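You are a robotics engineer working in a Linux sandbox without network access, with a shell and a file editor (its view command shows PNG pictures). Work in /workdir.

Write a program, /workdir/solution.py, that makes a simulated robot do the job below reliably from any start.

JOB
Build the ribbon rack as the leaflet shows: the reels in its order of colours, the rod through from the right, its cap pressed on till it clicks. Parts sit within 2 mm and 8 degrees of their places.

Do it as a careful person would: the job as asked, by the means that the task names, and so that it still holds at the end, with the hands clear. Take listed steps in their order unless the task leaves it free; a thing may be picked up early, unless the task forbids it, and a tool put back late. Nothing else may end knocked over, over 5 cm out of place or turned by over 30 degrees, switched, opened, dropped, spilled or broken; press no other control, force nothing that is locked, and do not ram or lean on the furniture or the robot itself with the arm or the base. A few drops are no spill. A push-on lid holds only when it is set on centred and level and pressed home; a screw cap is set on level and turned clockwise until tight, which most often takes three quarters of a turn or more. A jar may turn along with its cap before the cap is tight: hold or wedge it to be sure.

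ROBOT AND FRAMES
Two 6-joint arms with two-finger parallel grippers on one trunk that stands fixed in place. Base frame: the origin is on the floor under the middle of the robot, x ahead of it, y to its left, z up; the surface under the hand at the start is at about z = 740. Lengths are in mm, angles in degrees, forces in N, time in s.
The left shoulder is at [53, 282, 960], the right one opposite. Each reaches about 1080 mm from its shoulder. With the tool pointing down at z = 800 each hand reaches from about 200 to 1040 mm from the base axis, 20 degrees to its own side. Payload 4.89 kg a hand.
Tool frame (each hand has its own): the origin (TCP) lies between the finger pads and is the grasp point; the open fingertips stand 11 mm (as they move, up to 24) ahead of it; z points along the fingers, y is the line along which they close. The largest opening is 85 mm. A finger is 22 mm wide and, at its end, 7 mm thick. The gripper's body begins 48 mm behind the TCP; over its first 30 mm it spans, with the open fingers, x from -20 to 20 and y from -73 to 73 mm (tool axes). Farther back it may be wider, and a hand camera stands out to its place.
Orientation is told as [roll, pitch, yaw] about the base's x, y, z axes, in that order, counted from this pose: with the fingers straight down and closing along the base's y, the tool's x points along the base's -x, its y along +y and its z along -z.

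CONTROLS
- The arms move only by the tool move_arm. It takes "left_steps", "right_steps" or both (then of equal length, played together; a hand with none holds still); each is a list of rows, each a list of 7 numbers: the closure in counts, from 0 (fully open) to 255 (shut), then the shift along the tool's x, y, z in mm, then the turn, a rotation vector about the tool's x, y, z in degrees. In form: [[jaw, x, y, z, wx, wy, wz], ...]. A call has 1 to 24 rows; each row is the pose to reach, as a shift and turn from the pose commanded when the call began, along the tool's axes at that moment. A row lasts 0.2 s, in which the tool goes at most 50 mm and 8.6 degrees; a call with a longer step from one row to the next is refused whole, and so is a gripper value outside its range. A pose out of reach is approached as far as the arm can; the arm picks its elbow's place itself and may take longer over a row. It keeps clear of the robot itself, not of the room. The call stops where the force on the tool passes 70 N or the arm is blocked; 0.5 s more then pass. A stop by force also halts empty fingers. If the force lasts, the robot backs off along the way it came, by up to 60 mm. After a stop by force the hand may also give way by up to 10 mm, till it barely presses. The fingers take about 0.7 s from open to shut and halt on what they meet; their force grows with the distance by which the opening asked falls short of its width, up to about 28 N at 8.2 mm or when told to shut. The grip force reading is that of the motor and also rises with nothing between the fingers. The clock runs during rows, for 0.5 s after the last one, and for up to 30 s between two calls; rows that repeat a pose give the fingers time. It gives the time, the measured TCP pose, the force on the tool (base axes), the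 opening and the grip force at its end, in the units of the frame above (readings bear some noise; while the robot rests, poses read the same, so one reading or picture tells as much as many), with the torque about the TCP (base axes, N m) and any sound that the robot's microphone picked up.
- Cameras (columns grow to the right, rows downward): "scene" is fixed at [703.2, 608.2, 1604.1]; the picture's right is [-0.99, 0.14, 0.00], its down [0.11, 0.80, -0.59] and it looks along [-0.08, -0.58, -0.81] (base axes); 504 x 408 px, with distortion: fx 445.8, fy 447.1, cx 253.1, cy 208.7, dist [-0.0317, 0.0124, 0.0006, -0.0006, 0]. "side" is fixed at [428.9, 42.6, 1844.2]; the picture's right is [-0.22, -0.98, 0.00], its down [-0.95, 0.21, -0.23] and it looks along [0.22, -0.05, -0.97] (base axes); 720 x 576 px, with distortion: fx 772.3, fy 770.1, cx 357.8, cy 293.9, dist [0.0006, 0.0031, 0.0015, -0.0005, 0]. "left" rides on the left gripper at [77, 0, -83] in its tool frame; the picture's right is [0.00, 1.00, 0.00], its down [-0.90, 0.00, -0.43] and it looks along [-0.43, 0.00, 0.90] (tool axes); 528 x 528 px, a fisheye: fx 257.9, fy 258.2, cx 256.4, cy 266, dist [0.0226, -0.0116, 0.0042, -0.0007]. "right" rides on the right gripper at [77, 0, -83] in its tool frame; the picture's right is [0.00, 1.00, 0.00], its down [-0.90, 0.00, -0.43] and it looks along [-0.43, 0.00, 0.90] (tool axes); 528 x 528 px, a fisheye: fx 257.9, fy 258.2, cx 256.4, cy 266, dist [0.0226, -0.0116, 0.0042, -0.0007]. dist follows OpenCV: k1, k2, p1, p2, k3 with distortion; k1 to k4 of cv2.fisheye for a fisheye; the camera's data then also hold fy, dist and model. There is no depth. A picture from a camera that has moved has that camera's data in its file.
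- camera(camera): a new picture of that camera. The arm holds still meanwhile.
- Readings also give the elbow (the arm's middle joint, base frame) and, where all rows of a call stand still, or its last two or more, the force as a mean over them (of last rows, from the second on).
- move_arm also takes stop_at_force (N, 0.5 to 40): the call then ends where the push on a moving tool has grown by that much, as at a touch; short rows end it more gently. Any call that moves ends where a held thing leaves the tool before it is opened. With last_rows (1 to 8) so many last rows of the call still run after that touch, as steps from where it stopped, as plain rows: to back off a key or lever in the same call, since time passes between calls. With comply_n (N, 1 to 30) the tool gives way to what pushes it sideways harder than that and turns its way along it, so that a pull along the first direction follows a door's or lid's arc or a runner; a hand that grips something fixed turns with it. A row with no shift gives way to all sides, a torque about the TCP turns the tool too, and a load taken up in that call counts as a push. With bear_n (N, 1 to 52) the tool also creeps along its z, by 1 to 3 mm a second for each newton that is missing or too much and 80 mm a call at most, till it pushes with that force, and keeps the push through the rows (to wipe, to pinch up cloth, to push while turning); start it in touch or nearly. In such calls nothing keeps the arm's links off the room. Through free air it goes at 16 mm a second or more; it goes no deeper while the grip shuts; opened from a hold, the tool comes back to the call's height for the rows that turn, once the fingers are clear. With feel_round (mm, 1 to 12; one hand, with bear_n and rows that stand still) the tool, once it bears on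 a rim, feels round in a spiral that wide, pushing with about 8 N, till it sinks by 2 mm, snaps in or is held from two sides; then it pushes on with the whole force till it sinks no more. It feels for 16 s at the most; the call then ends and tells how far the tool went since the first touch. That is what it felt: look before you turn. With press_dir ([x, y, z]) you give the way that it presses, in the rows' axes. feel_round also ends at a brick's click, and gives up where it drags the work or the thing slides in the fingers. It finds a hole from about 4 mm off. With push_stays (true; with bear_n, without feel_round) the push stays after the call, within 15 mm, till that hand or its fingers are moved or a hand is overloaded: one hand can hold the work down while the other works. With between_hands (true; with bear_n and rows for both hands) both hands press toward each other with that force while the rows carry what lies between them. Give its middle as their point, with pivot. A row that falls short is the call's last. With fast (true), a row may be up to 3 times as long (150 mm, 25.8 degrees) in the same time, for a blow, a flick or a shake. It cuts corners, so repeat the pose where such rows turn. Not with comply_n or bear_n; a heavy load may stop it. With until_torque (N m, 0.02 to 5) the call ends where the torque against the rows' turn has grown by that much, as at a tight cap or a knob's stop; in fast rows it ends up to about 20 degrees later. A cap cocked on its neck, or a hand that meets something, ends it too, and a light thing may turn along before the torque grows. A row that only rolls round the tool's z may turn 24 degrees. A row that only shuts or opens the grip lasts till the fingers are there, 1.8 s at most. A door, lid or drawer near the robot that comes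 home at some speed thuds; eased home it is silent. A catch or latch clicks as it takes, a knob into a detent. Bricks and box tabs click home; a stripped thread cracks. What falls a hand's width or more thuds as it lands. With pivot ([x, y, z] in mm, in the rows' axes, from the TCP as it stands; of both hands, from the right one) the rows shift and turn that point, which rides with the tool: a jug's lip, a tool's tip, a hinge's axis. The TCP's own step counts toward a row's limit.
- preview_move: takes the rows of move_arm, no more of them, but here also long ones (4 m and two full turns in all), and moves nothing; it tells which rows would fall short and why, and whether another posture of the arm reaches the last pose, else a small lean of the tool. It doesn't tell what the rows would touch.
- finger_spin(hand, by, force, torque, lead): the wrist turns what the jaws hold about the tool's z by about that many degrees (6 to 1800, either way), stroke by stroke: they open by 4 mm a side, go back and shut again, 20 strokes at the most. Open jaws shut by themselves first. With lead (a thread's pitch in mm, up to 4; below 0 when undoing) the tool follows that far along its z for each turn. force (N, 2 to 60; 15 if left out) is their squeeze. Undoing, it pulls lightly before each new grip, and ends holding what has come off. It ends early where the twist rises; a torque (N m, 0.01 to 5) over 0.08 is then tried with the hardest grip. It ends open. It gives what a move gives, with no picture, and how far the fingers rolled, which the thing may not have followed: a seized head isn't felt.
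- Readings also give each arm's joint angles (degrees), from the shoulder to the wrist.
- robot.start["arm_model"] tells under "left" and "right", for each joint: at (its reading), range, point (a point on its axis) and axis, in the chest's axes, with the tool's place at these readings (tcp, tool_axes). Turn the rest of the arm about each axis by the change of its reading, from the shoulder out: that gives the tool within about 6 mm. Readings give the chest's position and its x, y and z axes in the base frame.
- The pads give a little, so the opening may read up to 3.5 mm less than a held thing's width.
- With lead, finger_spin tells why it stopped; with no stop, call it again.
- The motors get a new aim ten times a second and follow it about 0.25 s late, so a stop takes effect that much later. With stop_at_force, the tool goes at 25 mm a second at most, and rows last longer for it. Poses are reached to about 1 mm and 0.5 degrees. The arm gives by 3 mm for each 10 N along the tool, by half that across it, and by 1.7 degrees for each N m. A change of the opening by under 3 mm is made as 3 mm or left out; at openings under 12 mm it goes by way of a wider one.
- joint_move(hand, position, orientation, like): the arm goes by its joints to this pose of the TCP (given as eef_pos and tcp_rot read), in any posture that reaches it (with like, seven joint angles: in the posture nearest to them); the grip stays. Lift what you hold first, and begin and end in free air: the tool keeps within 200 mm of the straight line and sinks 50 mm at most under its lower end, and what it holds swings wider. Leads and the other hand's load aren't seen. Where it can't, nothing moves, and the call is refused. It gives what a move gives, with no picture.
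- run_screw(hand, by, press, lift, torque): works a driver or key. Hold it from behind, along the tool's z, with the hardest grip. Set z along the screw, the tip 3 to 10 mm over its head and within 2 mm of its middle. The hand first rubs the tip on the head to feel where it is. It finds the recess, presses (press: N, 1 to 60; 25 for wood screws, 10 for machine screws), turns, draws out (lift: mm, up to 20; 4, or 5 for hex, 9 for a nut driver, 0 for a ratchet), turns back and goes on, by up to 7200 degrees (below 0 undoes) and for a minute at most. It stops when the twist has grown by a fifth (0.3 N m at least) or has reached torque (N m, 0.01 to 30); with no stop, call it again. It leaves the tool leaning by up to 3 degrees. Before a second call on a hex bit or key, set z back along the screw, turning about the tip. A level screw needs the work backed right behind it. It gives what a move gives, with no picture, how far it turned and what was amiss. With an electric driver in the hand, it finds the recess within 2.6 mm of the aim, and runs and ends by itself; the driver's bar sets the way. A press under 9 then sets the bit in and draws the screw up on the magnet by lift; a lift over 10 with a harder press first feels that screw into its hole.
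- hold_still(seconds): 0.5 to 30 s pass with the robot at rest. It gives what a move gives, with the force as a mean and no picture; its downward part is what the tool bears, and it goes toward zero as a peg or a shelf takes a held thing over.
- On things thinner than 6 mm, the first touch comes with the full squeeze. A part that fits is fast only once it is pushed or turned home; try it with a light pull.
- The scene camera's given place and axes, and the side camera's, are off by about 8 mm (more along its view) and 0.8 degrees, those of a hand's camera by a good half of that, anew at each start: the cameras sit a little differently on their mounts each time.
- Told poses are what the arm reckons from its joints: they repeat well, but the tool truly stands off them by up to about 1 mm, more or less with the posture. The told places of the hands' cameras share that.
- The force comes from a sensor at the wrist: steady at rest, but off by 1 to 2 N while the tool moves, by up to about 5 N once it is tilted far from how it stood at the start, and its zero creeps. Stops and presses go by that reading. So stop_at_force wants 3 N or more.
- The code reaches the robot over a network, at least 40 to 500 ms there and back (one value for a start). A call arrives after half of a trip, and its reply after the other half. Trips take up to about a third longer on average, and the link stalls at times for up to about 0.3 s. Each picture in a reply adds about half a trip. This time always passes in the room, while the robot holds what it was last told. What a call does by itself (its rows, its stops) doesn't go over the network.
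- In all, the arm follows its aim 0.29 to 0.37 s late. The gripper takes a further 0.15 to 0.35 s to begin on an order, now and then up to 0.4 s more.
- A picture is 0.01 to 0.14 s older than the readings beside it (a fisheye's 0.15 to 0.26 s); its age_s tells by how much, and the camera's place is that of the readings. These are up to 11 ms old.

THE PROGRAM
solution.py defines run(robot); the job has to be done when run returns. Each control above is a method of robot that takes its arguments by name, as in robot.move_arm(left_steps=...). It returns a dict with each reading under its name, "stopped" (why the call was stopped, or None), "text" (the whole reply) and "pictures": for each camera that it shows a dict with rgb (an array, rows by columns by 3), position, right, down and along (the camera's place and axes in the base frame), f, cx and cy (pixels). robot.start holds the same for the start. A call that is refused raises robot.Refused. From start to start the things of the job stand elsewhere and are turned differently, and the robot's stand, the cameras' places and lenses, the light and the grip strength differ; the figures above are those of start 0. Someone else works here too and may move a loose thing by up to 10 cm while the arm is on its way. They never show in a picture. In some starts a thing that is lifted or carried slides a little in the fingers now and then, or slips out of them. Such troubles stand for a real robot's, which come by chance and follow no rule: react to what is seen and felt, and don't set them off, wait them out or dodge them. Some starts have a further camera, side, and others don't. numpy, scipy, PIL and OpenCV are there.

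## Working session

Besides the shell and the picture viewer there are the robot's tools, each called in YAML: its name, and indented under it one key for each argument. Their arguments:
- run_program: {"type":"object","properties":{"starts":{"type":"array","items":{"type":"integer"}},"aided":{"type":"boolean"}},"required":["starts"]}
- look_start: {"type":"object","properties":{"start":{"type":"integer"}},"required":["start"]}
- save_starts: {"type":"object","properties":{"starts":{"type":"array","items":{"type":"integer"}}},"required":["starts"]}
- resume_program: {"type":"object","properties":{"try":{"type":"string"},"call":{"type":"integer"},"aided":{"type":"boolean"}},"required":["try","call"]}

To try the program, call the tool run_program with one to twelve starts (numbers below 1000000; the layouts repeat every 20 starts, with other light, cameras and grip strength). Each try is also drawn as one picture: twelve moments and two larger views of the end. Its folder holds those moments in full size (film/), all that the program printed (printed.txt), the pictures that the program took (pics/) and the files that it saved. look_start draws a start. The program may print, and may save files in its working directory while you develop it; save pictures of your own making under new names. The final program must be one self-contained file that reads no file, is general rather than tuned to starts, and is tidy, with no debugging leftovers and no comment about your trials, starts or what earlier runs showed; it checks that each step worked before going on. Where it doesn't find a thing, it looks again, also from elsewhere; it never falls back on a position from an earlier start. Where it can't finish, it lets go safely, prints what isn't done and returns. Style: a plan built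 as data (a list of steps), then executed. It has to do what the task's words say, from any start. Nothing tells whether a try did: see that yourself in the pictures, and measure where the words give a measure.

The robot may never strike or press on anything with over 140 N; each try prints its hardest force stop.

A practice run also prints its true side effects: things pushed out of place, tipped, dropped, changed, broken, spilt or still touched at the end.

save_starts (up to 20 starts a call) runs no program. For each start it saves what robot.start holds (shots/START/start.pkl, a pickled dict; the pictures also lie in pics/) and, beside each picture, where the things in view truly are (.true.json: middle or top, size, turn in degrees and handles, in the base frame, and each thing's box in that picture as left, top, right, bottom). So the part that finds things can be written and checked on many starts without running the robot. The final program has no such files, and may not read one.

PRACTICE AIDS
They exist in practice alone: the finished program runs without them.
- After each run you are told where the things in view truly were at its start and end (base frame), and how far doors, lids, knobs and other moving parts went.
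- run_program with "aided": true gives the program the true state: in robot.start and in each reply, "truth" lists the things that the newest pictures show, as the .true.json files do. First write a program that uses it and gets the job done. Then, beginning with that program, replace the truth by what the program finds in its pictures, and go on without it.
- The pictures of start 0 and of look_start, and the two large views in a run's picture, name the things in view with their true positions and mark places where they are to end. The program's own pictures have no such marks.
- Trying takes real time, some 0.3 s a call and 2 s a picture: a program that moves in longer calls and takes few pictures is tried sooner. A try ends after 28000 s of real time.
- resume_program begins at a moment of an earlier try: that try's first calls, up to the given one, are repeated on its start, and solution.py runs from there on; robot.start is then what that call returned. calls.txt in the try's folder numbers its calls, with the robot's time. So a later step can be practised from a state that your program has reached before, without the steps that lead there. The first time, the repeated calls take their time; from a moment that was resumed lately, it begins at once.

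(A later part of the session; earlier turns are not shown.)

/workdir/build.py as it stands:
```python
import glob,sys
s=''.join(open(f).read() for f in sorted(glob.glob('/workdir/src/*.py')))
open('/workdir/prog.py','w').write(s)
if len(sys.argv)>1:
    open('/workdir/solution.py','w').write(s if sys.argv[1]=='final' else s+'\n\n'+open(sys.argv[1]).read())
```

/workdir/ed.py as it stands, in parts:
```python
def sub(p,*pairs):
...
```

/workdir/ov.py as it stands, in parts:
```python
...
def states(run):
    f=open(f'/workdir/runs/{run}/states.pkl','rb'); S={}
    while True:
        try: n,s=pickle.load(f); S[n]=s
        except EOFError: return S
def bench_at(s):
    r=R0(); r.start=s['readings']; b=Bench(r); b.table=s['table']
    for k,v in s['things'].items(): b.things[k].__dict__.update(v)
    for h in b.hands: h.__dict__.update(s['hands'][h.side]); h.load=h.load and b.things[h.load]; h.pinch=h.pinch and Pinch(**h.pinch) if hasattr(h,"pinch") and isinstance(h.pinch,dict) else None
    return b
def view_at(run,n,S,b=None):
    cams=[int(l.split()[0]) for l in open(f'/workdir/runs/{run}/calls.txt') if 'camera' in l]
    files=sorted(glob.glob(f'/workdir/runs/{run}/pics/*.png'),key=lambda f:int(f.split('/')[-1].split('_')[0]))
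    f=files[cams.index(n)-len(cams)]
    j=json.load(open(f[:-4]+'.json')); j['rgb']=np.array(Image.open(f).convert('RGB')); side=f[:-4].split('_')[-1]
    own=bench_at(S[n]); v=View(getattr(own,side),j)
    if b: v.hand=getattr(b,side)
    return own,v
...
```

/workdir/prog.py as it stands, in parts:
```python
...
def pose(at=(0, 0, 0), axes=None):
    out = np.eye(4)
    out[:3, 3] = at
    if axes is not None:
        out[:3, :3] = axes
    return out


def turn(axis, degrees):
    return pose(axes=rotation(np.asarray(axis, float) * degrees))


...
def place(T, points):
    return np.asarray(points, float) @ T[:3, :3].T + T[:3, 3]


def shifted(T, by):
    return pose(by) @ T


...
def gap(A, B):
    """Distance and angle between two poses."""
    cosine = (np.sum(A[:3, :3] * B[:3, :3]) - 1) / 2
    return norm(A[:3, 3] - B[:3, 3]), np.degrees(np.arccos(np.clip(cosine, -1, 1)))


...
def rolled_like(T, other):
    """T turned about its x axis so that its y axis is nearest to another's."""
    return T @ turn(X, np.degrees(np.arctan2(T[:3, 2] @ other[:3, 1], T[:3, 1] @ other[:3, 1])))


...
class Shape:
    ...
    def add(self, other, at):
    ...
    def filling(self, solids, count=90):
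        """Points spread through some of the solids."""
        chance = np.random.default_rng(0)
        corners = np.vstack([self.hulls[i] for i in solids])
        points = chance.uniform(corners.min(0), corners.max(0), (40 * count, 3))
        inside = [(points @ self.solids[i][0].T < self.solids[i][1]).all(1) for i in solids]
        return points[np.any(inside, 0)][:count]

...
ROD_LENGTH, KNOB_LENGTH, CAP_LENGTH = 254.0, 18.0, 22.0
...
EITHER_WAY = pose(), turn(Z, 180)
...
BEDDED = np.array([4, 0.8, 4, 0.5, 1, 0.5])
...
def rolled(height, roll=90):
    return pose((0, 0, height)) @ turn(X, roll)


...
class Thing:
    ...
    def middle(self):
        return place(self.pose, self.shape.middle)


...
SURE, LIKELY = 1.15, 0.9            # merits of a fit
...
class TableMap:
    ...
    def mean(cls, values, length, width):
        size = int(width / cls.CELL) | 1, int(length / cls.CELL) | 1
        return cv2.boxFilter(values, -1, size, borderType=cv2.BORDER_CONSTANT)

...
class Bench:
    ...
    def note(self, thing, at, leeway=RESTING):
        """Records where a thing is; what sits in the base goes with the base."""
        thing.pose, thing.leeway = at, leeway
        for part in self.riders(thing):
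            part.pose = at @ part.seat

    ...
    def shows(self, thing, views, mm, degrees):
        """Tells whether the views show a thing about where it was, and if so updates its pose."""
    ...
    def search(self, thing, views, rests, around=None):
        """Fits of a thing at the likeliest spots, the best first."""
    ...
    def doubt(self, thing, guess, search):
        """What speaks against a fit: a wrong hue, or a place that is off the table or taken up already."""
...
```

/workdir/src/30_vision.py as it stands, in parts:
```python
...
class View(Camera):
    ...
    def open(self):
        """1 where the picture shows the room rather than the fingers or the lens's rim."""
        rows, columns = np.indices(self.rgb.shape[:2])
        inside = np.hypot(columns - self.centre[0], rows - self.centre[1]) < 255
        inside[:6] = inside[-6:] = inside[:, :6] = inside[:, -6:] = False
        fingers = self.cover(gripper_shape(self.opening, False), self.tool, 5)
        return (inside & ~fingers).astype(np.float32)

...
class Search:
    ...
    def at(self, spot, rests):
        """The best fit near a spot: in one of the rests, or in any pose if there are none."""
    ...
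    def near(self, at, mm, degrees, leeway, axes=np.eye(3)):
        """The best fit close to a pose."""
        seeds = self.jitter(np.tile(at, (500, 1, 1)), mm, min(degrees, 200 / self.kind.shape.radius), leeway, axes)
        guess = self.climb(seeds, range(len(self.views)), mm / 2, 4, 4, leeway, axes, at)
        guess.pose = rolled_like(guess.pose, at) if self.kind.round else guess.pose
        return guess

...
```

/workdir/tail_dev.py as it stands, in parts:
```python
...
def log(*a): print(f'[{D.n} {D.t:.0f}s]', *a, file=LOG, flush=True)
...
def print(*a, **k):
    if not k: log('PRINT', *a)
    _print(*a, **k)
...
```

View /workdir/v/a.png

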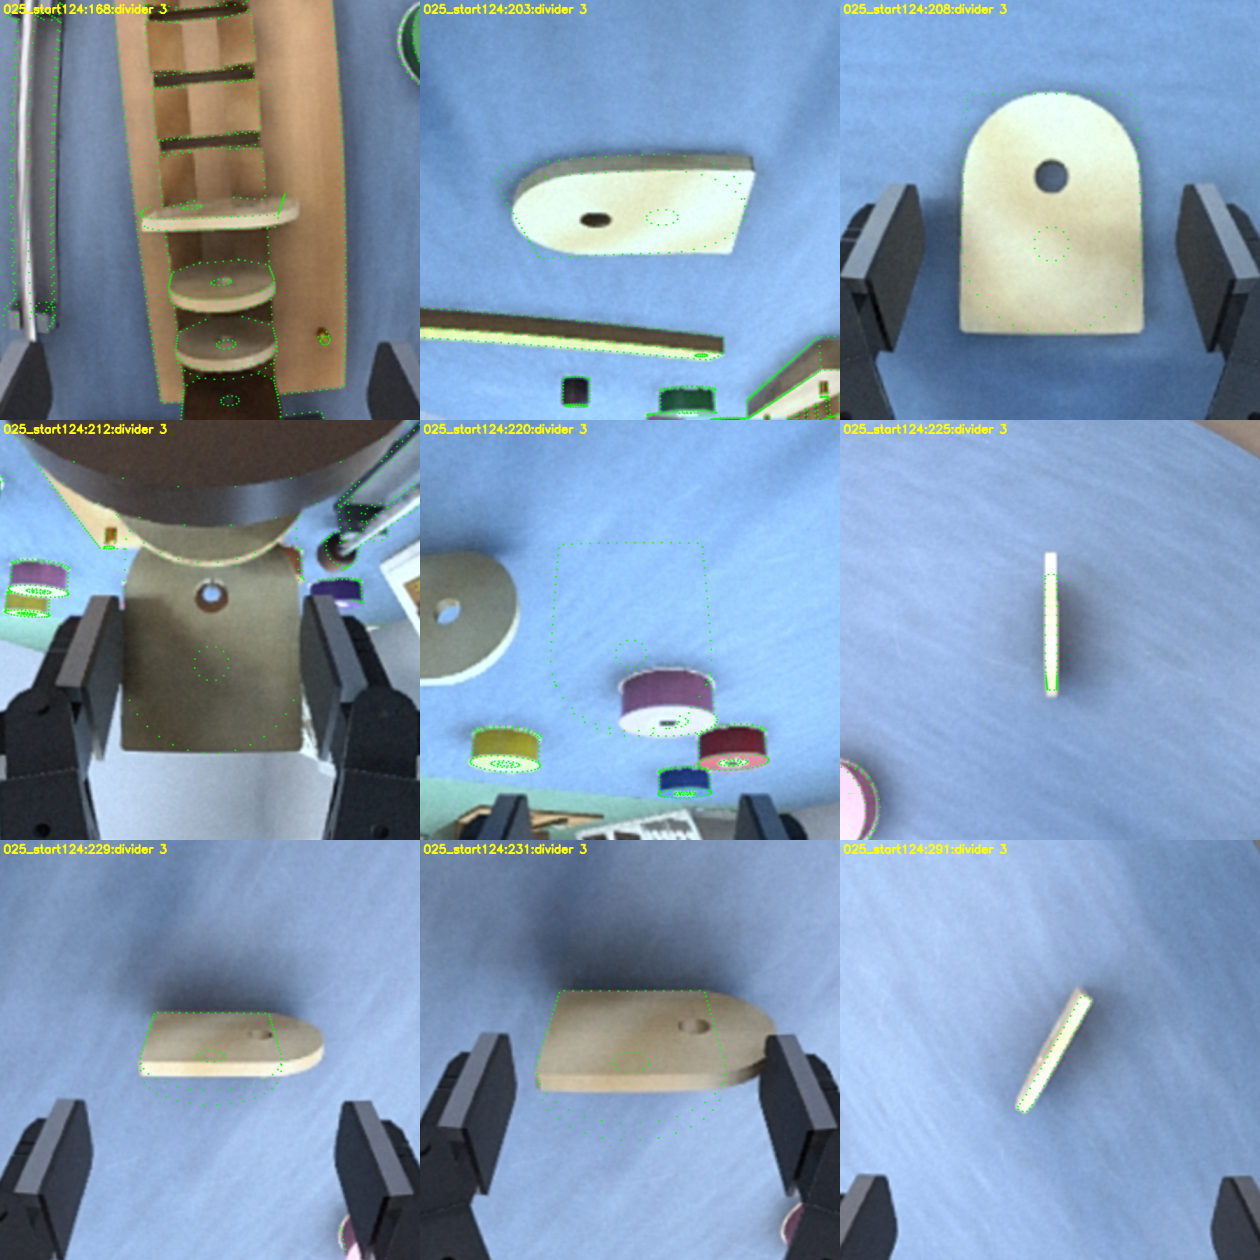

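```bash
cd /workdir && sed -n 1,400p src/30_vision.py
```

```text
# --------------------------------------------------------------------------
# Vision: fisheye views, fitting shapes to their edges, searching for parts
# --------------------------------------------------------------------------
CAMERA = pose((77, 0, -83)) @ turn(Y, -25.45) @ turn(Z, 90)
GAMMA = 2.2
SURE, LIKELY = 1.15, 0.9            # merits of a fit


def sample(image, pixels, how=cv2.INTER_LINEAR):
    """The image's values at an array of pixel positions; 0 outside."""
    flat = pixels.reshape(-1, 2).astype(np.float32)
    padded = np.pad(flat, ((0, -len(flat) % 512 + 512), (0, 0))).reshape(-1, 512, 2)
    values = cv2.remap(image, padded, None, how)
    return values.reshape(-1, *image.shape[2:])[:len(flat)].reshape(pixels.shape[:-1] + image.shape[2:])


def hue_of(tones):
    """Hue and depth of colours."""
    warm, green = tones[..., 0] - WHITE, 1.15 * tones[..., 1]
    return np.degrees(np.arctan2(green, warm)), np.hypot(warm, green)


def nearest_edges(image, pixels, normals, span):
    """Offset and strength of the best edge along each normal."""
    steps = np.arange(-span - 1, span + 1.01, 0.5)
    along = normals[:, ::-1] * (1, -1)
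    line = pixels[:, None] + steps[:, None] * normals[:, None]
    lines = line + np.array([-1, 0, 1])[:, None, None, None] * along[:, None]
    profile = sample(image, lines, cv2.INTER_CUBIC).mean(0)
    seen = 255 * np.maximum(profile, 0) ** (1 / GAMMA)
    slope, strength = (norm(p[:, 2:] - p[:, :-2], axis=2) for p in (profile, seen))
    peaks = (slope[:, 1:-1] >= slope[:, :-2]) & (slope[:, 1:-1] >= slope[:, 2:])
    merit = strength[:, 1:-1] * peaks * np.exp(-(steps[2:-2] / span) ** 2)
    rows, best = np.arange(len(pixels)), merit.argmax(1) + 1
    before, top, after = (slope[rows, best + k] for k in (-1, 0, 1))
    offset = steps[best + 1] + (before - after) / (4 * (before - 2 * top + after) - 1e-9)
    contrast = strength[rows, best] * 150 / (seen[rows, best + 1].mean(1) + 50)
    return np.clip(offset, -span, span), contrast * (merit.max(1) > 0)


class Camera:
    """Where a hand's camera was for one picture, and how its lens draws."""

    def __init__(self, hand, picture):
        axes = np.array([picture["right"], picture["down"], picture["along"]], float).T
        self.hand = hand
        self.told = pose(hand.reading("eef_pos"), Rotation.from_matrix(axes).as_matrix() @ CAMERA[:3, :3].T)
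        self.focal = np.array([picture["f"], picture["fy"]])
        self.centre = np.array([picture["cx"], picture["cy"]])
        self.lens = np.asarray(picture["dist"], float)

    @property
    def tool(self):
        return shifted(self.told, self.hand.offset)

    @property
    def frame(self):
        return self.tool @ CAMERA @ self.hand.mount

    @property
    def eye(self):
        return self.frame[:3, 3]

    def project(self, points, frame=None):
        local = place(inverse(self.frame if frame is None else frame), points)
        radius = np.hypot(local[..., 0], local[..., 1]) + 1e-9
        angle = np.arctan2(radius, local[..., 2])
        bent = angle * np.polyval(np.r_[self.lens[::-1], 1], np.minimum(angle, 1.5) ** 2)
        return local[..., :2] * (bent / radius)[..., None] * self.focal + self.centre


class View(Camera):
    """One picture of a hand's camera."""

    def __init__(self, hand, picture):
        super().__init__(hand, picture)
        self.camera, self.rgb = Camera(hand, picture), np.asarray(picture["rgb"])
        self.opening = round(hand.width)
        self.linear = cv2.GaussianBlur((self.rgb / np.float32(255)) ** GAMMA, (0, 0), 0.6)
        self.fields = {}

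    def cover(self, shape, at, grown=0):
        """A mask of the pixels that a shape takes up."""
        mask = np.zeros(self.rgb.shape[:2], np.uint8)
        share = np.linspace(0, 1, 5)[:, None, None]
        for hull in shape.hulls:
            ends = np.roll(hull, 1, 0), np.roll(hull, len(hull) // 2, 0)
            points = np.vstack([hull + share * (end - hull) for end in ends]).reshape(-1, 3)
            pixels = self.project(place(at, points)).round().astype(np.int32)
            if norm(pixels - self.centre, axis=1).min() < 300:
                cv2.fillConvexPoly(mask, cv2.convexHull(pixels), 1)
        return cv2.dilate(mask, np.ones((2 * grown + 1,) * 2, np.uint8)) > 0

    def open(self):
        """1 where the picture shows the room rather than the fingers or the lens's rim."""
        rows, columns = np.indices(self.rgb.shape[:2])
        inside = np.hypot(columns - self.centre[0], rows - self.centre[1]) < 255
        inside[:6] = inside[-6:] = inside[:, :6] = inside[:, -6:] = False
        fingers = self.cover(gripper_shape(self.opening, False), self.tool, 5)
        return (inside & ~fingers).astype(np.float32)

    def tones(self):
        """Log colour of each pixel against the table's."""
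        red, green, blue = np.log(255 * self.linear ** (1 / GAMMA) + 4).transpose(2, 0, 1)
        tones = np.dstack([red - blue, green - (red + blue) / 2, (red + green + blue) / 3])
        seen = tones[::3, ::3][self.open[::3, ::3] > 0]
        seen = seen[(np.abs(seen[:, 1]) < 0.1) & (seen[:, 2] > 3.7)]
        bluish = seen[seen[:, 0] <= min(np.percentile(seen[:, 0], 8) + 0.2, -0.06)]
        return tones - (np.median(bluish, 0) if len(bluish) > 200 else np.float32([-WHITE, 0, 5]))

    def tints(self):
        """The picture without its light and shade, so that highlights leave no edges."""
        return self.linear - self.linear.mean(2, keepdims=True) + np.float32(0.15)

    def likeness(self, paint):
        """0 to 1 for each pixel: how well it suits the paint."""
        if paint in RIBBONS:
            hue, depth = hue_of(self.tones)
            return np.clip(np.minimum(2 - np.abs(wrap(hue - RIBBONS[paint])) / 10, 10 * depth - 0.5), 0, 1)
        low, high = np.float32(PAINTS[paint]).T
        inside = np.minimum(self.tones - low, high - self.tones) / np.float32([0.1, 0.05, 0.2])
        return np.clip(0.5 + inside.min(2), 0, 1)

    def edge_field(self, blur):
        """Strength times doubled direction of the picture's edges."""
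        if blur not in self.fields:
            picture = 40 * np.log(255 * self.linear ** (1 / GAMMA) + 25)
            gx, gy = (cv2.Sobel(picture, cv2.CV_32F, *order) / 8 for order in ((1, 0), (0, 1)))
            doubled = np.dstack([(gx * gx - gy * gy).sum(2), 2 * (gx * gy).sum(2)])
            doubled *= (self.open / (np.hypot(doubled[..., 0], doubled[..., 1]) + 2.5))[..., None]
            self.fields[blur] = cv2.GaussianBlur(doubled, (0, 0), blur) * np.float32(0.75 + blur / 4)
        return self.fields[blur]

    def shown(self, shape, at, others):
        """Indices of a shape's edge samples that nothing hides here."""
        index = shape.outline(place(inverse(at), self.eye))
        pixels = self.project(place(at, shape.points[index]))
        index = index[(norm(pixels - self.centre, axis=1) < 245) & (pixels.min(1) > 8)]
        fingers = gripper_shape(self.opening, False), self.tool, 1.5
        for other, where, grown in [fingers] + [(*entry, 0.2) for entry in others]:
            back = inverse(where)
            points = place(back @ at, shape.points[index])
            index = index[~other.hides(points, place(back, self.eye), grown)]
        return index

    def edges_at(self, pixels, normals, span, shiny):
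        """Offset and strength of the edges near some pixels; polished metal goes by tint where it can."""
        offset, contrast = nearest_edges(self.linear, pixels, normals, span)
        if shiny.any():
            tinted = nearest_edges(self.tints, pixels, normals, span)
            offset, contrast = np.where(shiny & (tinted[1] > 5), tinted, (offset, contrast))
        return offset, contrast


@dataclass
class Guess:
    """A shape's pose, with its leeway in mm and degrees along the given axes."""
    shape: Shape
    pose: np.ndarray
    leeway: np.ndarray
    axes: np.ndarray = field(default_factory=lambda: np.eye(3))
    pivot: np.ndarray = None
    quality: float = 0.0
    support: int = 0
    merit: float = 0.0

    def __post_init__(self):
        if self.pivot is None:
            self.pivot = place(self.pose, self.shape.middle)

    @property
    def likely(self):
        return self.merit > LIKELY or (self.quality > 0.52 and self.support > 60)


def fit(views, guesses, others=(), spans=(5, 3, 2, 1.5)):
    """Moves the guesses till their edges lie on the pictures' edges."""
    first_view = 6 * len(guesses)
    leeway = [g.leeway for g in guesses] + [np.full(3 * len(views), 0.3 if len(views) > 1 else 1e-3)]
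    prior = np.concatenate(leeway) ** -2.0
    total = np.zeros(len(prior))
    for span in spans:
        blocks = []
        for (v, view), (k, guess) in itertools.product(enumerate(views), enumerate(guesses)):
            hiders = list(others) + [(g.shape, g.pose) for g in guesses if g is not guess]
            index = view.shown(guess.shape, guess.pose, hiders)
            if not len(index):
                continue
            own = slice(first_view + 3 * v, first_view + 3 * v + 3)
            frame = shifted(view.frame, total[own])
            points = place(guess.pose, guess.shape.points[index])
            pixels = view.project(points, frame)
            slopes = np.stack([view.project(points + 0.01 * e, frame) - pixels for e in np.eye(3)], 2) * 100
            along = np.einsum("nij,nj->ni", slopes, guess.shape.tangents[index] @ guess.pose[:3, :3].T)
            normals = unit(along[:, ::-1] * (1, -1))
            offset, contrast = view.edges_at(pixels, normals, span, guess.shape.shiny[index])
            pull = np.einsum("ni,nij->nj", normals, slopes)
            rows = np.zeros((len(index), len(prior)))
            rows[:, 6 * k:6 * k + 3] = pull @ guess.axes
            rows[:, 6 * k + 3:6 * k + 6] = np.radians(np.cross(points - guess.pivot, pull)) @ guess.axes
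            rows[:, own] = -pull
            trust = np.clip((contrast - 3) / 12, 0, 1) * np.clip(norm(along, axis=1), 0, 1)
            blocks.append((rows, offset, trust, contrast, np.full(len(index), k)))
        if not blocks:
            return
        rows, offset, trust, contrast, owner = (np.concatenate(column) for column in zip(*blocks))
        step = np.zeros(len(prior))
        for scale in np.geomspace(span / 2, span / 5, 6):
            weight = trust / (1 + ((offset - rows @ step) / scale) ** 2) ** 2 / 0.5 ** 2
            system = rows.T @ (rows * weight[:, None]) + np.diag(prior)
            step = np.linalg.solve(system, rows.T @ (weight * offset) - prior * total)
        total += step
        matched = (np.abs(offset - rows @ step) < 0.7) & (contrast > 5)
        for k, guess in enumerate(guesses):
            shift, spin = step[6 * k:6 * k + 6].reshape(2, 3) @ guess.axes.T
            guess.pose = pose(guess.pivot + shift, rotation(spin)) @ shifted(guess.pose, -guess.pivot)
            guess.pivot = guess.pivot + shift
            guess.support = int(matched[owner == k].sum())
            guess.quality = guess.support / max(np.sum(owner == k), 20)


class TableMap:
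    """Pictures laid flat on a level plane: rows along x, columns along y."""
    CELL, ORIGIN, SIZE = 2.0, np.array([100.0, -860.0]), (560, 860)

    @classmethod
    def of(cls, views, images, height):
        strips = []
        for cells in np.array_split(np.indices(cls.SIZE, np.int16).transpose(1, 2, 0), 16):
            points = np.dstack([cells * cls.CELL + cls.ORIGIN, np.full(cells.shape[:2], TABLE + height)])
            total, weights = 0, 1e-3
            for view, image in zip(views, images):
                pixels = view.project(points)
                weight = sample(view.open, pixels) * (300 / norm(points - view.eye, axis=2)) ** 6
                total, weights = total + weight * sample(image, pixels), weights + weight
            strips.append(np.float32(total / weights))
        return np.vstack(strips)

    @classmethod
    def area(cls, x0, x1, y0, y1):
        mask = np.zeros(cls.SIZE, bool)
        (r0, c0), (r1, c1) = np.maximum((np.array([[x0, y0], [x1, y1]]) - cls.ORIGIN) / cls.CELL, 0).astype(int)
        mask[r0:r1, c0:c1] = True
        return mask

    @classmethod
    def cells(cls, points):
        """Column and row under each point."""
        return ((points[..., :2] - cls.ORIGIN) / cls.CELL)[..., ::-1].round()

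    @classmethod
    def widened(cls, values, mm):
        size = 2 * int(mm / cls.CELL) + 1
        return cv2.dilate(values, cv2.getStructuringElement(cv2.MORPH_ELLIPSE, (size, size)))

    @classmethod
    def mean(cls, values, length, width):
        size = int(width / cls.CELL) | 1, int(length / cls.CELL) | 1
        return cv2.boxFilter(values, -1, size, borderType=cv2.BORDER_CONSTANT)

    @classmethod
    def peaks(cls, values, count, apart, least=-np.inf):
        values, found = values.copy(), []
        while len(found) < count and values.max() > least:
            row, column = np.unravel_index(values.argmax(), values.shape)
            found.append(np.array([row, column]) * cls.CELL + cls.ORIGIN)
            cv2.circle(values, (int(column), int(row)), int(apart / cls.CELL), -1e9, -1)
        return found


class Search:
    """Looks for one thing in some views, where the known things don't explain them."""

    def __init__(self, thing, views, known):
        self.kind, self.views = thing.kind, views
        self.others = [(t.shape, t.pose) for t in known]
        self.chance = np.random.default_rng(1)
        self.evidence, self.novel = [], []
        for view in views:
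            taken = np.zeros(view.open.shape, bool)
            lines = np.ones(view.open.shape, np.float32)
            for other in known:
                taken |= view.cover(other.shape, other.pose, 2)
                index = other.shape.outline(place(inverse(other.pose), view.eye))
                for pixel in view.project(place(other.pose, other.shape.points[index])):
                    cv2.circle(lines, tuple(int(round(c)) for c in pixel), 3, 0.35, -1)
            foreign = 1 - view.likeness("table")
            painted = view.likeness(thing.paint) if thing.paint else foreign
            suits = np.where(taken, 0.5 * painted - 0.3, 1.4 * foreign + 0.6 * painted - 1) * view.open
            self.evidence.append(cv2.GaussianBlur(suits, (0, 0), 1.5))
            self.novel.append(lines[..., None])
        stride = len(self.kind.shape.points) // 700 + 1
        self.some = self.chance.permutation(len(self.kind.shape.points))[::stride]

    def spots(self, area, count):
        """The likeliest places within an area of the table map."""
        filling = self.kind.filling
        size = np.sort(np.ptp(filling, axis=0))
        height = min(place(rest, filling)[:, 2].mean() for rest in self.kind.rests)
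        votes = TableMap.of(self.views, [np.maximum(e, 0) for e in self.evidence], height)
        votes = TableMap.mean(votes * area, size[1], size[1])
        return TableMap.peaks(votes, count, max(size[1], 30), 0.06)

    def score(self, poses, blur, chosen):
        """How well each of some poses suits the colours and edges of the chosen views."""
        edges = {v: self.views[v].edge_field(blur) * self.novel[v] for v in chosen}
        return np.concatenate([self.agreement(poses[i:i + 100], edges) for i in range(0, len(poses), 100)])

    def agreement(self, poses, fields):
        shape, some = self.kind.shape, self.some
        axes, origins = poses[:, :3, :3], poses[:, :3, 3]
        total, seen = np.zeros(len(poses)), np.zeros(len(poses))
        for v, edge_field in fields.items():
            view = self.views[v]
            pixels = view.project(self.kind.filling @ axes.transpose(0, 2, 1) + origins[:, None])
            seen += sample(view.open, pixels).mean(1)
            total += 0.5 * sample(self.evidence[v], pixels).mean(1)
            eyes = np.einsum("nij,ni->nj", axes, view.eye - origins)
            f1, f2 = (eyes @ n[some].T - np.sum(n[some] * shape.points[some], 1) for n in (shape.n1, shape.n2))
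            owner, index = np.nonzero(np.where(shape.sharp[some], np.maximum(f1, f2) > 15, f1 * f2 < 0))
            points = np.einsum("nij,nj->ni", axes[owner], shape.points[some[index]]) + origins[owner]
            pixels = view.project(points)
            ahead = points + np.einsum("nij,nj->ni", axes[owner], shape.tangents[some[index]])
            dx, dy = unit(view.project(ahead) - pixels).T
            edges = sample(edge_field, pixels)
            alike = edges[:, 0] * (dy * dy - dx * dx) - edges[:, 1] * 2 * dx * dy
            total += np.bincount(owner, alike, len(poses)) / (np.bincount(owner, None, len(poses)) + 5)
        return total / np.maximum(seen, 0.8 * len(fields))

    def hue_error(self, at, paint):
        """By how many degrees the thing's deepest colours differ from a ribbon's."""
        views = [self.views[v] for v in self.best_views(at[:3, 3], 3)]
        tones = [v.tones[cv2.erode(np.uint8(v.cover(self.kind.shape, at)), np.ones((3, 3))) * v.open > 0] for v in views]
        tones = np.vstack(tones + [np.zeros((1, 3))])
        depth = hue_of(tones)[1]
        return abs(wrap(hue_of(np.median(tones[depth >= np.percentile(depth, 70)], 0))[0] - RIBBONS[paint]))

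    def jitter(self, poses, mm, degrees, leeway, axes=np.eye(3)):
        """Poses shifted and turned at random, along those axes that have leeway."""
        shift, spin = (self.chance.normal(0, size, (len(poses), 3)) * (free > 2) @ axes.T
                       for size, free in ((mm, leeway[:3]), (degrees, leeway[3:])))
        centre = self.kind.filling.mean(0)
        out = poses.copy()
        out[:, :3, :3] = Rotation.from_rotvec(spin, degrees=True).as_matrix() @ poses[:, :3, :3]
        out[:, :3, 3] += shift + (poses[:, :3, :3] - out[:, :3, :3]) @ centre
        return out

    def best_views(self, point, count):
        ring = point + np.c_[arc(30, step=45), np.zeros(8)]
        merit = [sample(v.open, v.project(ring)).mean() ** 2 / norm(v.eye - point) for v in self.views]
        return [v for v in np.argsort(merit)[::-1][:count] if merit[v] >= 0.5 * max(merit)]

    def at(self, spot, rests):
        """The best fit near a spot: in one of the rests, or in any pose if there are none."""
        centre = self.kind.filling.mean(0)
        spread = np.ptp(self.kind.filling, axis=0).max() / 7 + 2
        chosen = self.best_views(np.r_[spot, TABLE + 20], 3)
        if rests:
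            seeds = [on_table(*spot, yaw) @ shifted(rest, -place(rest, centre) * (1, 1, 0))
                     for rest in rests for yaw in range(0, 360, 3)]
            return self.climb(self.jitter(np.array(seeds * 6), spread, 2, RESTING), chosen, spread, 8, 20, RESTING)
        seeds = np.tile(pose(np.r_[spot, TABLE + 40] - centre), (5000, 1, 1))
        return self.climb(self.jitter(seeds, np.array([spread, spread, 22]), 300, LOOSE), chosen, spread, 20, 20, LOOSE)

    def near(self, at, mm, degrees, leeway, axes=np.eye(3)):
        """The best fit close to a pose."""
        seeds = self.jitter(np.tile(at, (500, 1, 1)), mm, min(degrees, 200 / self.kind.shape.radius), leeway, axes)
        guess = self.climb(seeds, range(len(self.views)), mm / 2, 4, 4, leeway, axes, at)
        guess.pose = rolled_like(guess.pose, at) if self.kind.round else guess.pose
        return guess

    def below(self, at):
        """The best fit of a thing that has dropped from a pose without tumbling."""
        height = place(at, self.kind.shape.corners)[:, 2].min() - TABLE
        seeds = np.array([shifted(at, (up - height) * Z) for up in self.chance.uniform(0, 45, 1500)])
        chosen = self.best_views(np.r_[at[:2, 3], TABLE + 20], 3)
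        return self.climb(self.jitter(seeds, np.array([10, 10, 0]), 8, LOOSE), chosen, 6, 8, 8, LOOSE)

    def tipped(self, seat):
        """The best fit of a plate that has tipped over within the plane of its slot."""
        seeds = self.jitter(np.tile(seat, (2000, 1, 1)), 12, 300, SLOTTED, seat[:3, :3])
        guess = self.climb(seeds, self.best_views(seat[:3, 3], 3), 5, 10, 8, SLOTTED, seat[:3, :3])
        return replace(guess, leeway=LOOSE)

    def climb(self, seeds, chosen, spread, count, apart, leeway, axes=np.eye(3), expected=None):
        """Improves the best few of some poses by trial, then by fitting."""
        shape = self.kind.shape
        scores = self.score(seeds, 3, chosen)
        climbers, marks = [], shape.middle + np.array([[0, 0, 0], [40, 0, 0], [0, 0, 40 * (not self.kind.round)]])
        for seed in seeds[np.argsort(-scores)]:
            if all(norm(place(seed, marks) - place(c, marks), axis=1).max() > apart for c in climbers):
                climbers.append(seed)
            if len(climbers) == count:
                break
        climbers = np.array(climbers)
        for mm in np.geomspace(spread, 0.5, int(np.log(2 * spread) * np.sum(leeway > 2) / 1.5) + 2):
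            trials = self.jitter(np.repeat(climbers, 30, 0), mm, np.degrees(mm / shape.radius), leeway, axes)
```

```bash
cd /workdir && sed -n 400,425p src/30_vision.py && cp -r src src_025 && python3 - <<'EOF'
from ed import sub
sub('50', '''        guesses = [search.near(thing.pose @ guise, mm, degrees, thing.leeway) for guise in thing.kind.guises]
        guess = max(guesses, key=lambda guess: guess.merit + 0.05 * (guess is guesses[0]))
        if guess.likely:
            self.note(thing, guess.pose, thing.leeway)
''','''        guess = search.near(thing.pose, mm, degrees, thing.leeway)
        if thing.kind.guises and guess.quality < 0.7:
            rivals = [search.near(thing.pose @ guise, mm, degrees, thing.leeway) for guise in thing.kind.guises]
            rivals.append(search.at(thing.middle[:2], thing.kind.rests))
            for rival in rivals:
                rival.merit -= 0.1 + self.doubt(thing, rival, search)
            guess = max(guess, *rivals, key=lambda guess: guess.merit)
        if guess.likely:
            self.note(thing, guess.pose, guess.leeway)
''')
sub('20','''    guises: tuple = (pose(),)       # the ways round in which it only looks much the same''','''    guises: tuple = ()              # the ways round in which it only looks much the same''',
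('''twins=EITHER_WAY,
                approach=(0, 0, 44), short=6,''','''twins=EITHER_WAY,
                guises=(rolled(height, 180),), approach=(0, 0, 44), short=6,'''),
('''guises=(pose(), shifted(turn(Z, 180), -CAP_LENGTH * X)),''','''guises=(shifted(turn(Z, 180), -CAP_LENGTH * X),),'''))
EOF
cat ed.py; cat off.py | head -30; python3 build.py
cat > t_shows.py <<'EOF'
# usage: t_shows.py RUN word [from to] : re-runs the logged sights of things whose name holds the word
from ov import *
import re,time
run=glob.glob(f'/workdir/runs/{sys.argv[1]}*')[0].split('/')[-1]; S=states(run); lo,hi=map(int,(sys.argv[3:5] or (0,9999)))
seen=set()
for l in open(f'/workdir/runs/{run}/log.txt'):
    m=re.match(r'\[(\d+) \d+s\]   sight (.*?) m-?\d',l)
    if not m or not re.search(sys.argv[2],m[2]) or not lo<=int(m[1])<=hi or m[1] in seen: continue
    n=int(m[1]); seen.add(m[1])
    own,v=view_at(run,n,S); b=bench_at(S[n-1]); t=b.things[m[2]]; old=own.things[m[2]]
    for h,o in zip(b.hands,own.hands): h.link.readings=o.link.readings
    if t.leeway is None: continue
    e=re.search(r'err\[(.*)\]',l); true=old.middle-np.array(e[1].split(),float) if e else None
    t0=time.time(); ok=b.shows(t,[v],4,3); d,a=gap(t.pose if not t.kind.round else rolled_like(t.pose,old.pose),old.pose)
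    if d>1.5 or a>4 or ok!=(old.leeway is not None) or '-v' in sys.argv: print(n,m[2],l[m.end()-2:m.end()+10],'->',ok,f'changed {d:.0f}mm {a:.0f}deg','err',None if true is None else (t.middle-true).round(1),t.pose[:3,0].round(2),f'{time.time()-t0:.1f}s')
print(len(seen),'sights')
EOF
export OMP_NUM_THREADS=1 OPENBLAS_NUM_THREADS=1; python3 t_shows.py 025_start124 "divider 3|cap"
```

```text
            trials = self.jitter(np.repeat(climbers, 30, 0), mm, np.degrees(mm / shape.radius), leeway, axes)
            trials[::30] = climbers
            scores = self.score(trials, 3 if mm > 2 else 1, chosen).reshape(-1, 30)
            climbers = trials.reshape(-1, 30, 4, 4)[np.arange(len(climbers)), scores.argmax(1)]
        starts = [*climbers[np.argsort(-scores.max(1))[:3]]] + ([] if expected is None else [expected])
        guesses = [Guess(shape, start, leeway, axes) for start in starts]
        for guess in guesses:
            fit([self.views[v] for v in chosen], [guess], self.others, (4, 3, 2, 1.5))
            guess.merit = self.score(guess.pose[None], 1, chosen)[0] + guess.quality
        return max(guesses, key=lambda g: g.merit - (0 if expected is None else gap(g.pose, expected)[0] / 60))


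def calibrate(hands, views, base, known):
    """Fits the cameras' mountings and the hands' offsets to views of the base; gives the base's pose."""
    corners, sightings = BASE.shape.corners[::5], []
    for view in views:
        guess = Search(base, [view], known).near(base.pose, 5, 1, LOOSE)
        if guess.quality > 0.55:
            sightings.append((view.camera, view.project(place(guess.pose, corners))))
    if any(sum(camera.hand is hand for camera, _ in sightings) < 3 for hand in hands):
        raise Setback("the base does not show well enough to calibrate the cameras")
    leeway = np.r_[20, 20, 5, np.tile([5, 5, 5, 0.5, 0.5, 0.5, 0.6, 0.6, 0.6], len(hands))]

    def adopt(values):
        for hand, own in zip(hands, values[3:].reshape(-1, 9)):
            hand.mount, hand.offset = nudged(pose(), own[:6]), own[6:]
def sub(p,*pairs):
    p='/workdir/src/'+[f for f in __import__('os').listdir('/workdir/src') if f.startswith(p)][0]; s=open(p).read()
    for a,b in zip(pairs[::2],pairs[1::2]):
        if isinstance(a,tuple):
            i=s.index(a[0]); j=s.index(a[1],i+1) if a[1] else len(s); s=s[:i]+b+s[j:]
        else:
            assert s.count(a)==1,(s.count(a),a); s=s.replace(a,b)
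    open(p,'w').write(s)
# offline helpers
from prog import *
import pickle,glob,time,sys
from mont import mont
np.set_printoptions(precision=2,suppress=True,linewidth=170)
class R0: pass
def load(f):
    shots=pickle.load(open(f,'rb')); r=R0(); r.start=shots[0]; L=Link(r)
    H={s:Hand(L,s) for s in('left','right')}; views=[]
    for s in shots:
        L.readings=s; v=View(H[s['cam']],s['pic']); v.tag=s['tag']; v.shot=s; views.append(v)
    return views,H,shots[0].get('truth')
def start(n): return load(glob.glob(f'/workdir/runs/00[67]_start{n}/e.pkl')[0])
def draw(v,things,scale=2,crop=False,others=(),col=(0,255,0)):
    im=cv2.resize(v.rgb[:,:,::-1],None,fx=scale,fy=scale,interpolation=cv2.INTER_CUBIC); P=[]
    for i,(sh,T) in enumerate(things):
        idx=v.shown(sh,T,[t for j,t in enumerate(things) if j!=i]+list(others))
        for p in (v.project(place(T,sh.points[idx]))+.5)*scale-.5:
            cv2.circle(im,tuple(int(round(a*4)) for a in p),3,col,-1,cv2.LINE_AA,2); P.append(p)
    if crop and P:
        P=np.array(P); lo=np.maximum(P.min(0)-crop,0).astype(int); hi=(P.max(0)+crop).astype(int); im=im[lo[1]:hi[1],lo[0]:hi[0]]
    return im
def topview(views,h=0):
    return np.dstack([TableMap.of(views,[v.rgb[...,c].astype(np.float32) for v in views],h) for c in (2,1,0)]).astype(np.uint8)
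def cell(p): return tuple(int(round(a)) for a in ((np.array(p[:2])-TableMap.ORIGIN)/TableMap.CELL)[::-1])
def calibrated(n):
    V,H,T=start(n); c=pickle.load(open(f'/workdir/v/cal{n}.pkl','rb'))
    for k,h in H.items(): h.mount,h.offset=c['cal'][k]
    m,f=c['m'],c['f']
    known=[Thing('room',ROOM,pose=on_table(*f,0)),Thing('base',BASE,'wood',c['base'])]
183 divider 3 m1.19 q0.65  -> True changed 3mm 6deg err [4.4 0.1 8.3] [ 0.08 -1.   -0.01] 0.5s
193 divider 3 m1.40 q0.49  -> True changed 64mm 180deg err [ 0.8 -0.5  0. ] [ 0.5  -0.87 -0.  ] 0.5s
195 divider 3 m1.27 q0.40  -> True changed 66mm 180deg err [ 0.9 -0.3  0.2] [ 0.5  -0.87 -0.  ] 0.5s
203 divider 3 m1.24 q0.38  -> True changed 65mm 179deg err [ 1.  -0.4  1.2] [-0. -0.  1.] 0.6s
206 divider 3 m1.18 q0.38  -> True changed 65mm 180deg err [ 1.  -0.6  0.9] [ 0. -0.  1.] 0.5s
208 divider 3 m1.12 q0.34  -> True changed 66mm 180deg err [ 0.9 -0.3  1.3] [0. 0. 1.] 0.5s
220 divider 3 -0.34 q0.08  -> True changed 105mm 90deg err [0.2 0.7 0.3] [-0.5   0.87  0.  ] 0.5s
227 divider 3 m0.97 q0.38  -> True changed 34mm 90deg err [0.4 0.2 0. ] [-0.5   0.87 -0.  ] 0.5s
229 divider 3 m0.99 q0.40  -> True changed 34mm 90deg err [ 0.2 -0.1 -0. ] [-0.5   0.87 -0.  ] 0.5s
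231 divider 3 m0.93 q0.35  -> True changed 34mm 90deg err [-0.7 -0.2  0.3] [-0.5   0.87 -0.  ] 0.6s
238 divider 3 m0.93 q0.38  -> True changed 34mm 90deg err [ 0.  -0.9 -0.1] [-0.49  0.87  0.  ] 0.6s
241 divider 3 m0.99 q0.38  -> True changed 34mm 90deg err [ 0.2 -0.5  0.1] [-0.49  0.87 -0.  ] 0.6s
243 divider 3 m0.96 q0.37  -> True changed 34mm 90deg err [-0.1 -0.5 -0.1] [-0.49  0.87 -0.  ] 0.6s
252 divider 3 m0.94 q0.39  -> True changed 34mm 90deg err [-0.6 -1.  -0.1] [-0.5   0.87  0.  ] 0.5s
255 divider 3 m1.05 q0.42  -> True changed 34mm 90deg err [-0.3 -0.7  0.1] [-0.5   0.87 -0.  ] 0.6s
257 divider 3 m0.98 q0.38  -> True changed 34mm 90deg err [ 0.   0.1 -0.2] [-0.5   0.87 -0.  ] 0.6s
264 divider 3 m0.90 q0.37  -> True changed 34mm 90deg err [-0.7 -0.7  0.1] [-0.49  0.87  0.  ] 0.6s
267 divider 3 m1.00 q0.39  -> True changed 34mm 90deg err [-0.6 -0.2  0.1] [-0.49  0.87 -0.  ] 0.6s
269 divider 3 m0.94 q0.36  -> True changed 34mm 90deg err [-0.4 -0.  -0.2] [-0.49  0.87 -0.  ] 0.6s
276 divider 3 m0.92 q0.38  -> True changed 34mm 90deg err [-0.  -0.3 -0.1] [-0.49  0.87  0.  ] 0.6s
278 divider 3 m0.92 q0.38  -> True changed 34mm 90deg err [-0.2 -0.4 -0.1] [-0.48  0.88  0.  ] 0.6s
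282 divider 3 m0.93 q0.41  -> True changed 34mm 90deg err [-0.3 -0.4 -0.1] [-0.49  0.87  0.  ] 0.6s
284 divider 3 m0.85 q0.36  -> True changed 38mm 90deg err [ 0.3 -1.3 -0.1] [-0.52  0.86  0.  ] 0.6s
648 cap m0.80 q0.44  -> True changed 11mm 97deg err None [ 0.08 -1.   -0.  ] 0.6s
667 cap m1.51 q0.64  -> True changed 15mm 105deg err None [ 0.09 -1.   -0.  ] 0.6s
676 cap m1.47 q0.53  -> True changed 18mm 90deg err None [-0.01 -1.    0.  ] 0.6s
678 cap m1.19 q0.43  -> True changed 12mm 88deg err None [-0.01 -1.   -0.  ] 0.6s
680 cap m1.35 q0.55  -> True changed 11mm 85deg err None [-0. -1. -0.] 0.6s
682 cap m1.28 q0.56  -> True changed 10mm 82deg err None [ 0.01 -1.   -0.  ] 0.6s
697 cap m1.30 q0.48  -> True changed 13mm 105deg err None [-0.88 -0.47 -0.  ] 0.6s
699 cap m1.20 q0.39  -> True changed 10mm 93deg err None [-0.9  -0.44  0.  ] 0.6s
701 cap m1.16 q0.39  -> True changed 11mm 83deg err None [-0.89 -0.45 -0.  ] 0.6s
703 cap m1.18 q0.44  -> True changed 9mm 87deg err None [-0.89 -0.46 -0.  ] 0.6s
705 cap m1.19 q0.46  -> True changed 8mm 70deg err None [-0.88 -0.47 -0.  ] 0.6s
708 cap m1.18 q0.45  -> True changed 10mm 82deg err None [-0.88 -0.47 -0.  ] 0.6s
712 cap m1.29 q0.48  -> True changed 11mm 85deg err None [-0.88 -0.47  0.  ] 0.6s
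714 cap m1.28 q0.46  -> True changed 11mm 83deg err None [-0.89 -0.46 -0.  ] 0.6s
728 cap m1.38 q0.55  -> True changed 12mm 105deg err None [-0.87 -0.49 -0.  ] 0.6s
730 cap m1.14 q0.40  -> True changed 13mm 110deg err None [-0.87 -0.49 -0.  ] 0.6s
732 cap m1.21 q0.51  -> True changed 8mm 83deg err None [-0.88 -0.47 -0.  ] 0.6s
735 cap m1.16 q0.37  -> True changed 9mm 82deg err None [-0.88 -0.48 -0.  ] 0.6s
737 cap m1.19 q0.46  -> True changed 7mm 65deg err None [-0.87 -0.5  -0.  ] 0.6s
740 cap m1.10 q0.38  -> True changed 10mm 79deg err None [-0.88 -0.48  0.  ] 0.6s
742 cap m1.36 q0.53  -> True changed 10mm 83deg err None [-0.87 -0.49  0.  ] 0.6s
744 cap m1.15 q0.43  -> True changed 10mm 83deg err None [-0.88 -0.48 -0.  ] 0.6s
758 cap m1.26 q0.48  -> True changed 12mm 103deg err None [-0.87 -0.49 -0.  ] 0.6s
760 cap m1.12 q0.56  -> True changed 10mm 95deg err None [-0.88 -0.47 -0.  ] 0.6s
762 cap m1.29 q0.52  -> True changed 8mm 74deg err None [-0.88 -0.48 -0.  ] 0.6s
765 cap m1.18 q0.47  -> True changed 9mm 72deg err None [-0.88 -0.48 -0.  ] 0.6s
767 cap m1.26 q0.52  -> True changed 11mm 153deg err None [-0.87 -0.49 -0.  ] 0.6s
770 cap m1.44 q0.48  -> True changed 13mm 102deg err None [-0.87 -0.49 -0.  ] 0.6s
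772 cap m1.33 q0.48  -> True changed 14mm 91deg err None [-0.88 -0.48 -0.  ] 0.6s
774 cap m1.26 q0.48  -> True changed 12mm 87deg err None [-0.88 -0.48 -0.  ] 0.6s
789 cap m1.17 q0.55  -> True changed 12mm 88deg err None [-0.87 -0.49 -0.  ] 0.6s
72 sightsTraceback (most recent call last):
  File "<stdin>", line 16, in <module>
  File "/workdir/ed.py", line 5, in sub
    i=s.index(a[0]); j=s.index(a[1],i+1) if a[1] else len(s); s=s[:i]+b+s[j:]
                       ~~~~~~~^^^^^^^^^^
ValueError: substring not found
```

```bash
cd /workdir && python3 - <<'EOF'
from ed import sub
sub('50', ('        if thing.kind.guises and','        if guess.likely:'),'''        if guess.quality < 0.7 and thing is not self.base:
            rival = search.at(place(thing.pose, thing.kind.filling.mean(0))[:2], thing.kind.rests)
            rival.merit -= self.doubt(thing, rival, search)
            guess = rival if rival.merit > max(SURE, guess.merit + 0.1) else guess
''','''"""Tells whether the views show a thing about where it was, and if so updates its pose."""''',
'''"""Tells whether the views show a thing about where it was, maybe lying otherwise, and if so updates its pose."""''')
sub('20','''    guises: tuple = (pose(),)       # the ways round in which it only looks much the same
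''','',
'''round=True, guises=(pose(), shifted(turn(Z, 180), -CAP_LENGTH * X)),
                approach=(-28, 0, 0), leans=(0, 20, -20), short=10, track=range(0, -16, -2), play=1, slip=BEDDED)''',
'''round=True, approach=(-28, 0, 0), leans=(0, 20, -20), short=10,
                track=range(0, -16, -2), play=1, slip=BEDDED)''')
EOF
grep -n guise src/*; python3 build.py; export OMP_NUM_THREADS=1 OPENBLAS_NUM_THREADS=1; (for s in 122 125 128 121; do echo == $s; python3 t_shows.py 025_start$s "cheek|divider|reel|rod|cap|ruler"; done > o1 2>&1 &  for s in 123 120 126 127; do echo == $s; python3 t_shows.py 025_start$s "cheek|divider|reel|rod|cap|ruler"; done > o2 2>&1; wait); cat o1 o2
```

```text
== 122
75 right cheek m1.81 q0.67  -> True changed 72mm 180deg err [0.2 0.4 0. ] [ 0.14 -0.99  0.  ] 0.4s
85 right cheek m1.45 q0.57  -> True changed 73mm 180deg err [-0.2  0.1  0.1] [ 0.49 -0.87 -0.  ] 0.5s
87 right cheek m1.38 q0.57  -> True changed 70mm 180deg err [-0.3  0.1  0.5] [ 0.49 -0.87 -0.  ] 0.4s
141 divider 1 m1.41 q0.46  -> True changed 62mm 180deg err [ 0.1  0.4 -0. ] [ 0.5  -0.87 -0.  ] 0.5s
143 divider 1 m1.19 q0.38  -> True changed 62mm 180deg err [0.4 0.4 0.4] [ 0.5  -0.87 -0.  ] 0.4s
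150 divider 1 -0.43 q0.02  -> True changed 49mm 122deg err [ 3.7 -7.6  9. ] [-0.89 -0.45  0.  ] 0.4s
158 divider 1 m0.93 q0.39  -> True changed 34mm 180deg err [-1.  -0.1  0.3] [-0.89 -0.46  0.  ] 0.5s
160 divider 1 m1.00 q0.40  -> True changed 34mm 180deg err [-0.7 -0.2  0.2] [-0.89 -0.46  0.  ] 0.5s
162 divider 1 m0.98 q0.45  -> True changed 34mm 179deg err [-0.6  0.4  0.5] [-0.89 -0.46  0.  ] 0.5s
166 divider 1 m1.01 q0.37  -> True changed 34mm 180deg err [-0.6 -0.2  0.1] [-0.89 -0.46 -0.  ] 0.5s
168 divider 1 m0.87 q0.33  -> True changed 35mm 180deg err [-0.3 -0.2  0.4] [-0.89 -0.46 -0.  ] 0.5s
67 sights
== 125
167 divider 4 m0.46 q0.18  -> True changed 46mm 130deg err [ 0.1 -0.4 -1.9] [ 0. -0.  1.] 0.5s
62 sights
== 128
64 sights
== 121
41 sights
== 123
51 sights
== 120
199 divider 2 m0.65 q0.20  -> True changed 39mm 0deg err [ 31.3 -35.5 -17. ] [ 0.99 -0.13  0.  ] 0.4s
256 divider 2 m0.65 q0.20  -> True changed 40mm 0deg err [ 32.6 -32.8 -17. ] [ 0.99 -0.12  0.  ] 0.4s
285 divider 2 m1.36 q0.46  -> True changed 30mm 180deg err [37.9 15.9 -8. ] [-1.    0.02 -0.  ] 0.4s
287 divider 2 m1.34 q0.46  -> True changed 31mm 180deg err [38.  15.7 -8. ] [-1.  0.  0.] 0.5s
304 divider 2 m1.36 q0.46  -> True changed 46mm 179deg err [37.6 -1.8 -7.9] [-1.    0.02 -0.  ] 0.4s
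54 sights
== 126
269 blue reel m0.48 q0.14  -> True changed 51mm 0deg err [ 0.3 -0.3  0.3] [-0.  0.  1.] 0.5s
426 cap m1.52 q0.79  -> True changed 23mm 175deg err None [-0.99 -0.11 -0.03] 0.3s
56 sights
== 127
135 divider 3 m1.37 q0.49  -> True changed 60mm 180deg err [-0.8 -0.3 -0. ] [ 0.51 -0.86  0.  ] 0.4s
137 divider 3 m1.31 q0.43  -> True changed 65mm 180deg err [-0.2 -0.1  0.2] [ 0.51 -0.86 -0.  ] 0.4s
142 divider 3 m1.35 q0.48  -> True changed 61mm 180deg err [-0.5  0.3  0. ] [ 0.51 -0.86 -0.  ] 0.4s
144 divider 3 m1.35 q0.49  -> True changed 61mm 180deg err [-0.1 -0.   0. ] [ 0.5  -0.86  0.  ] 0.4s
146 divider 3 m1.29 q0.45  -> True changed 62mm 180deg err [-0.6 -0.   0.5] [ 0.51 -0.86  0.  ] 0.4s
152 divider 3 m0.12 q0.16  -> True changed 54mm 148deg err [-0.4  0.8  0.9] [0. 0. 1.] 0.4s
54 sights
```

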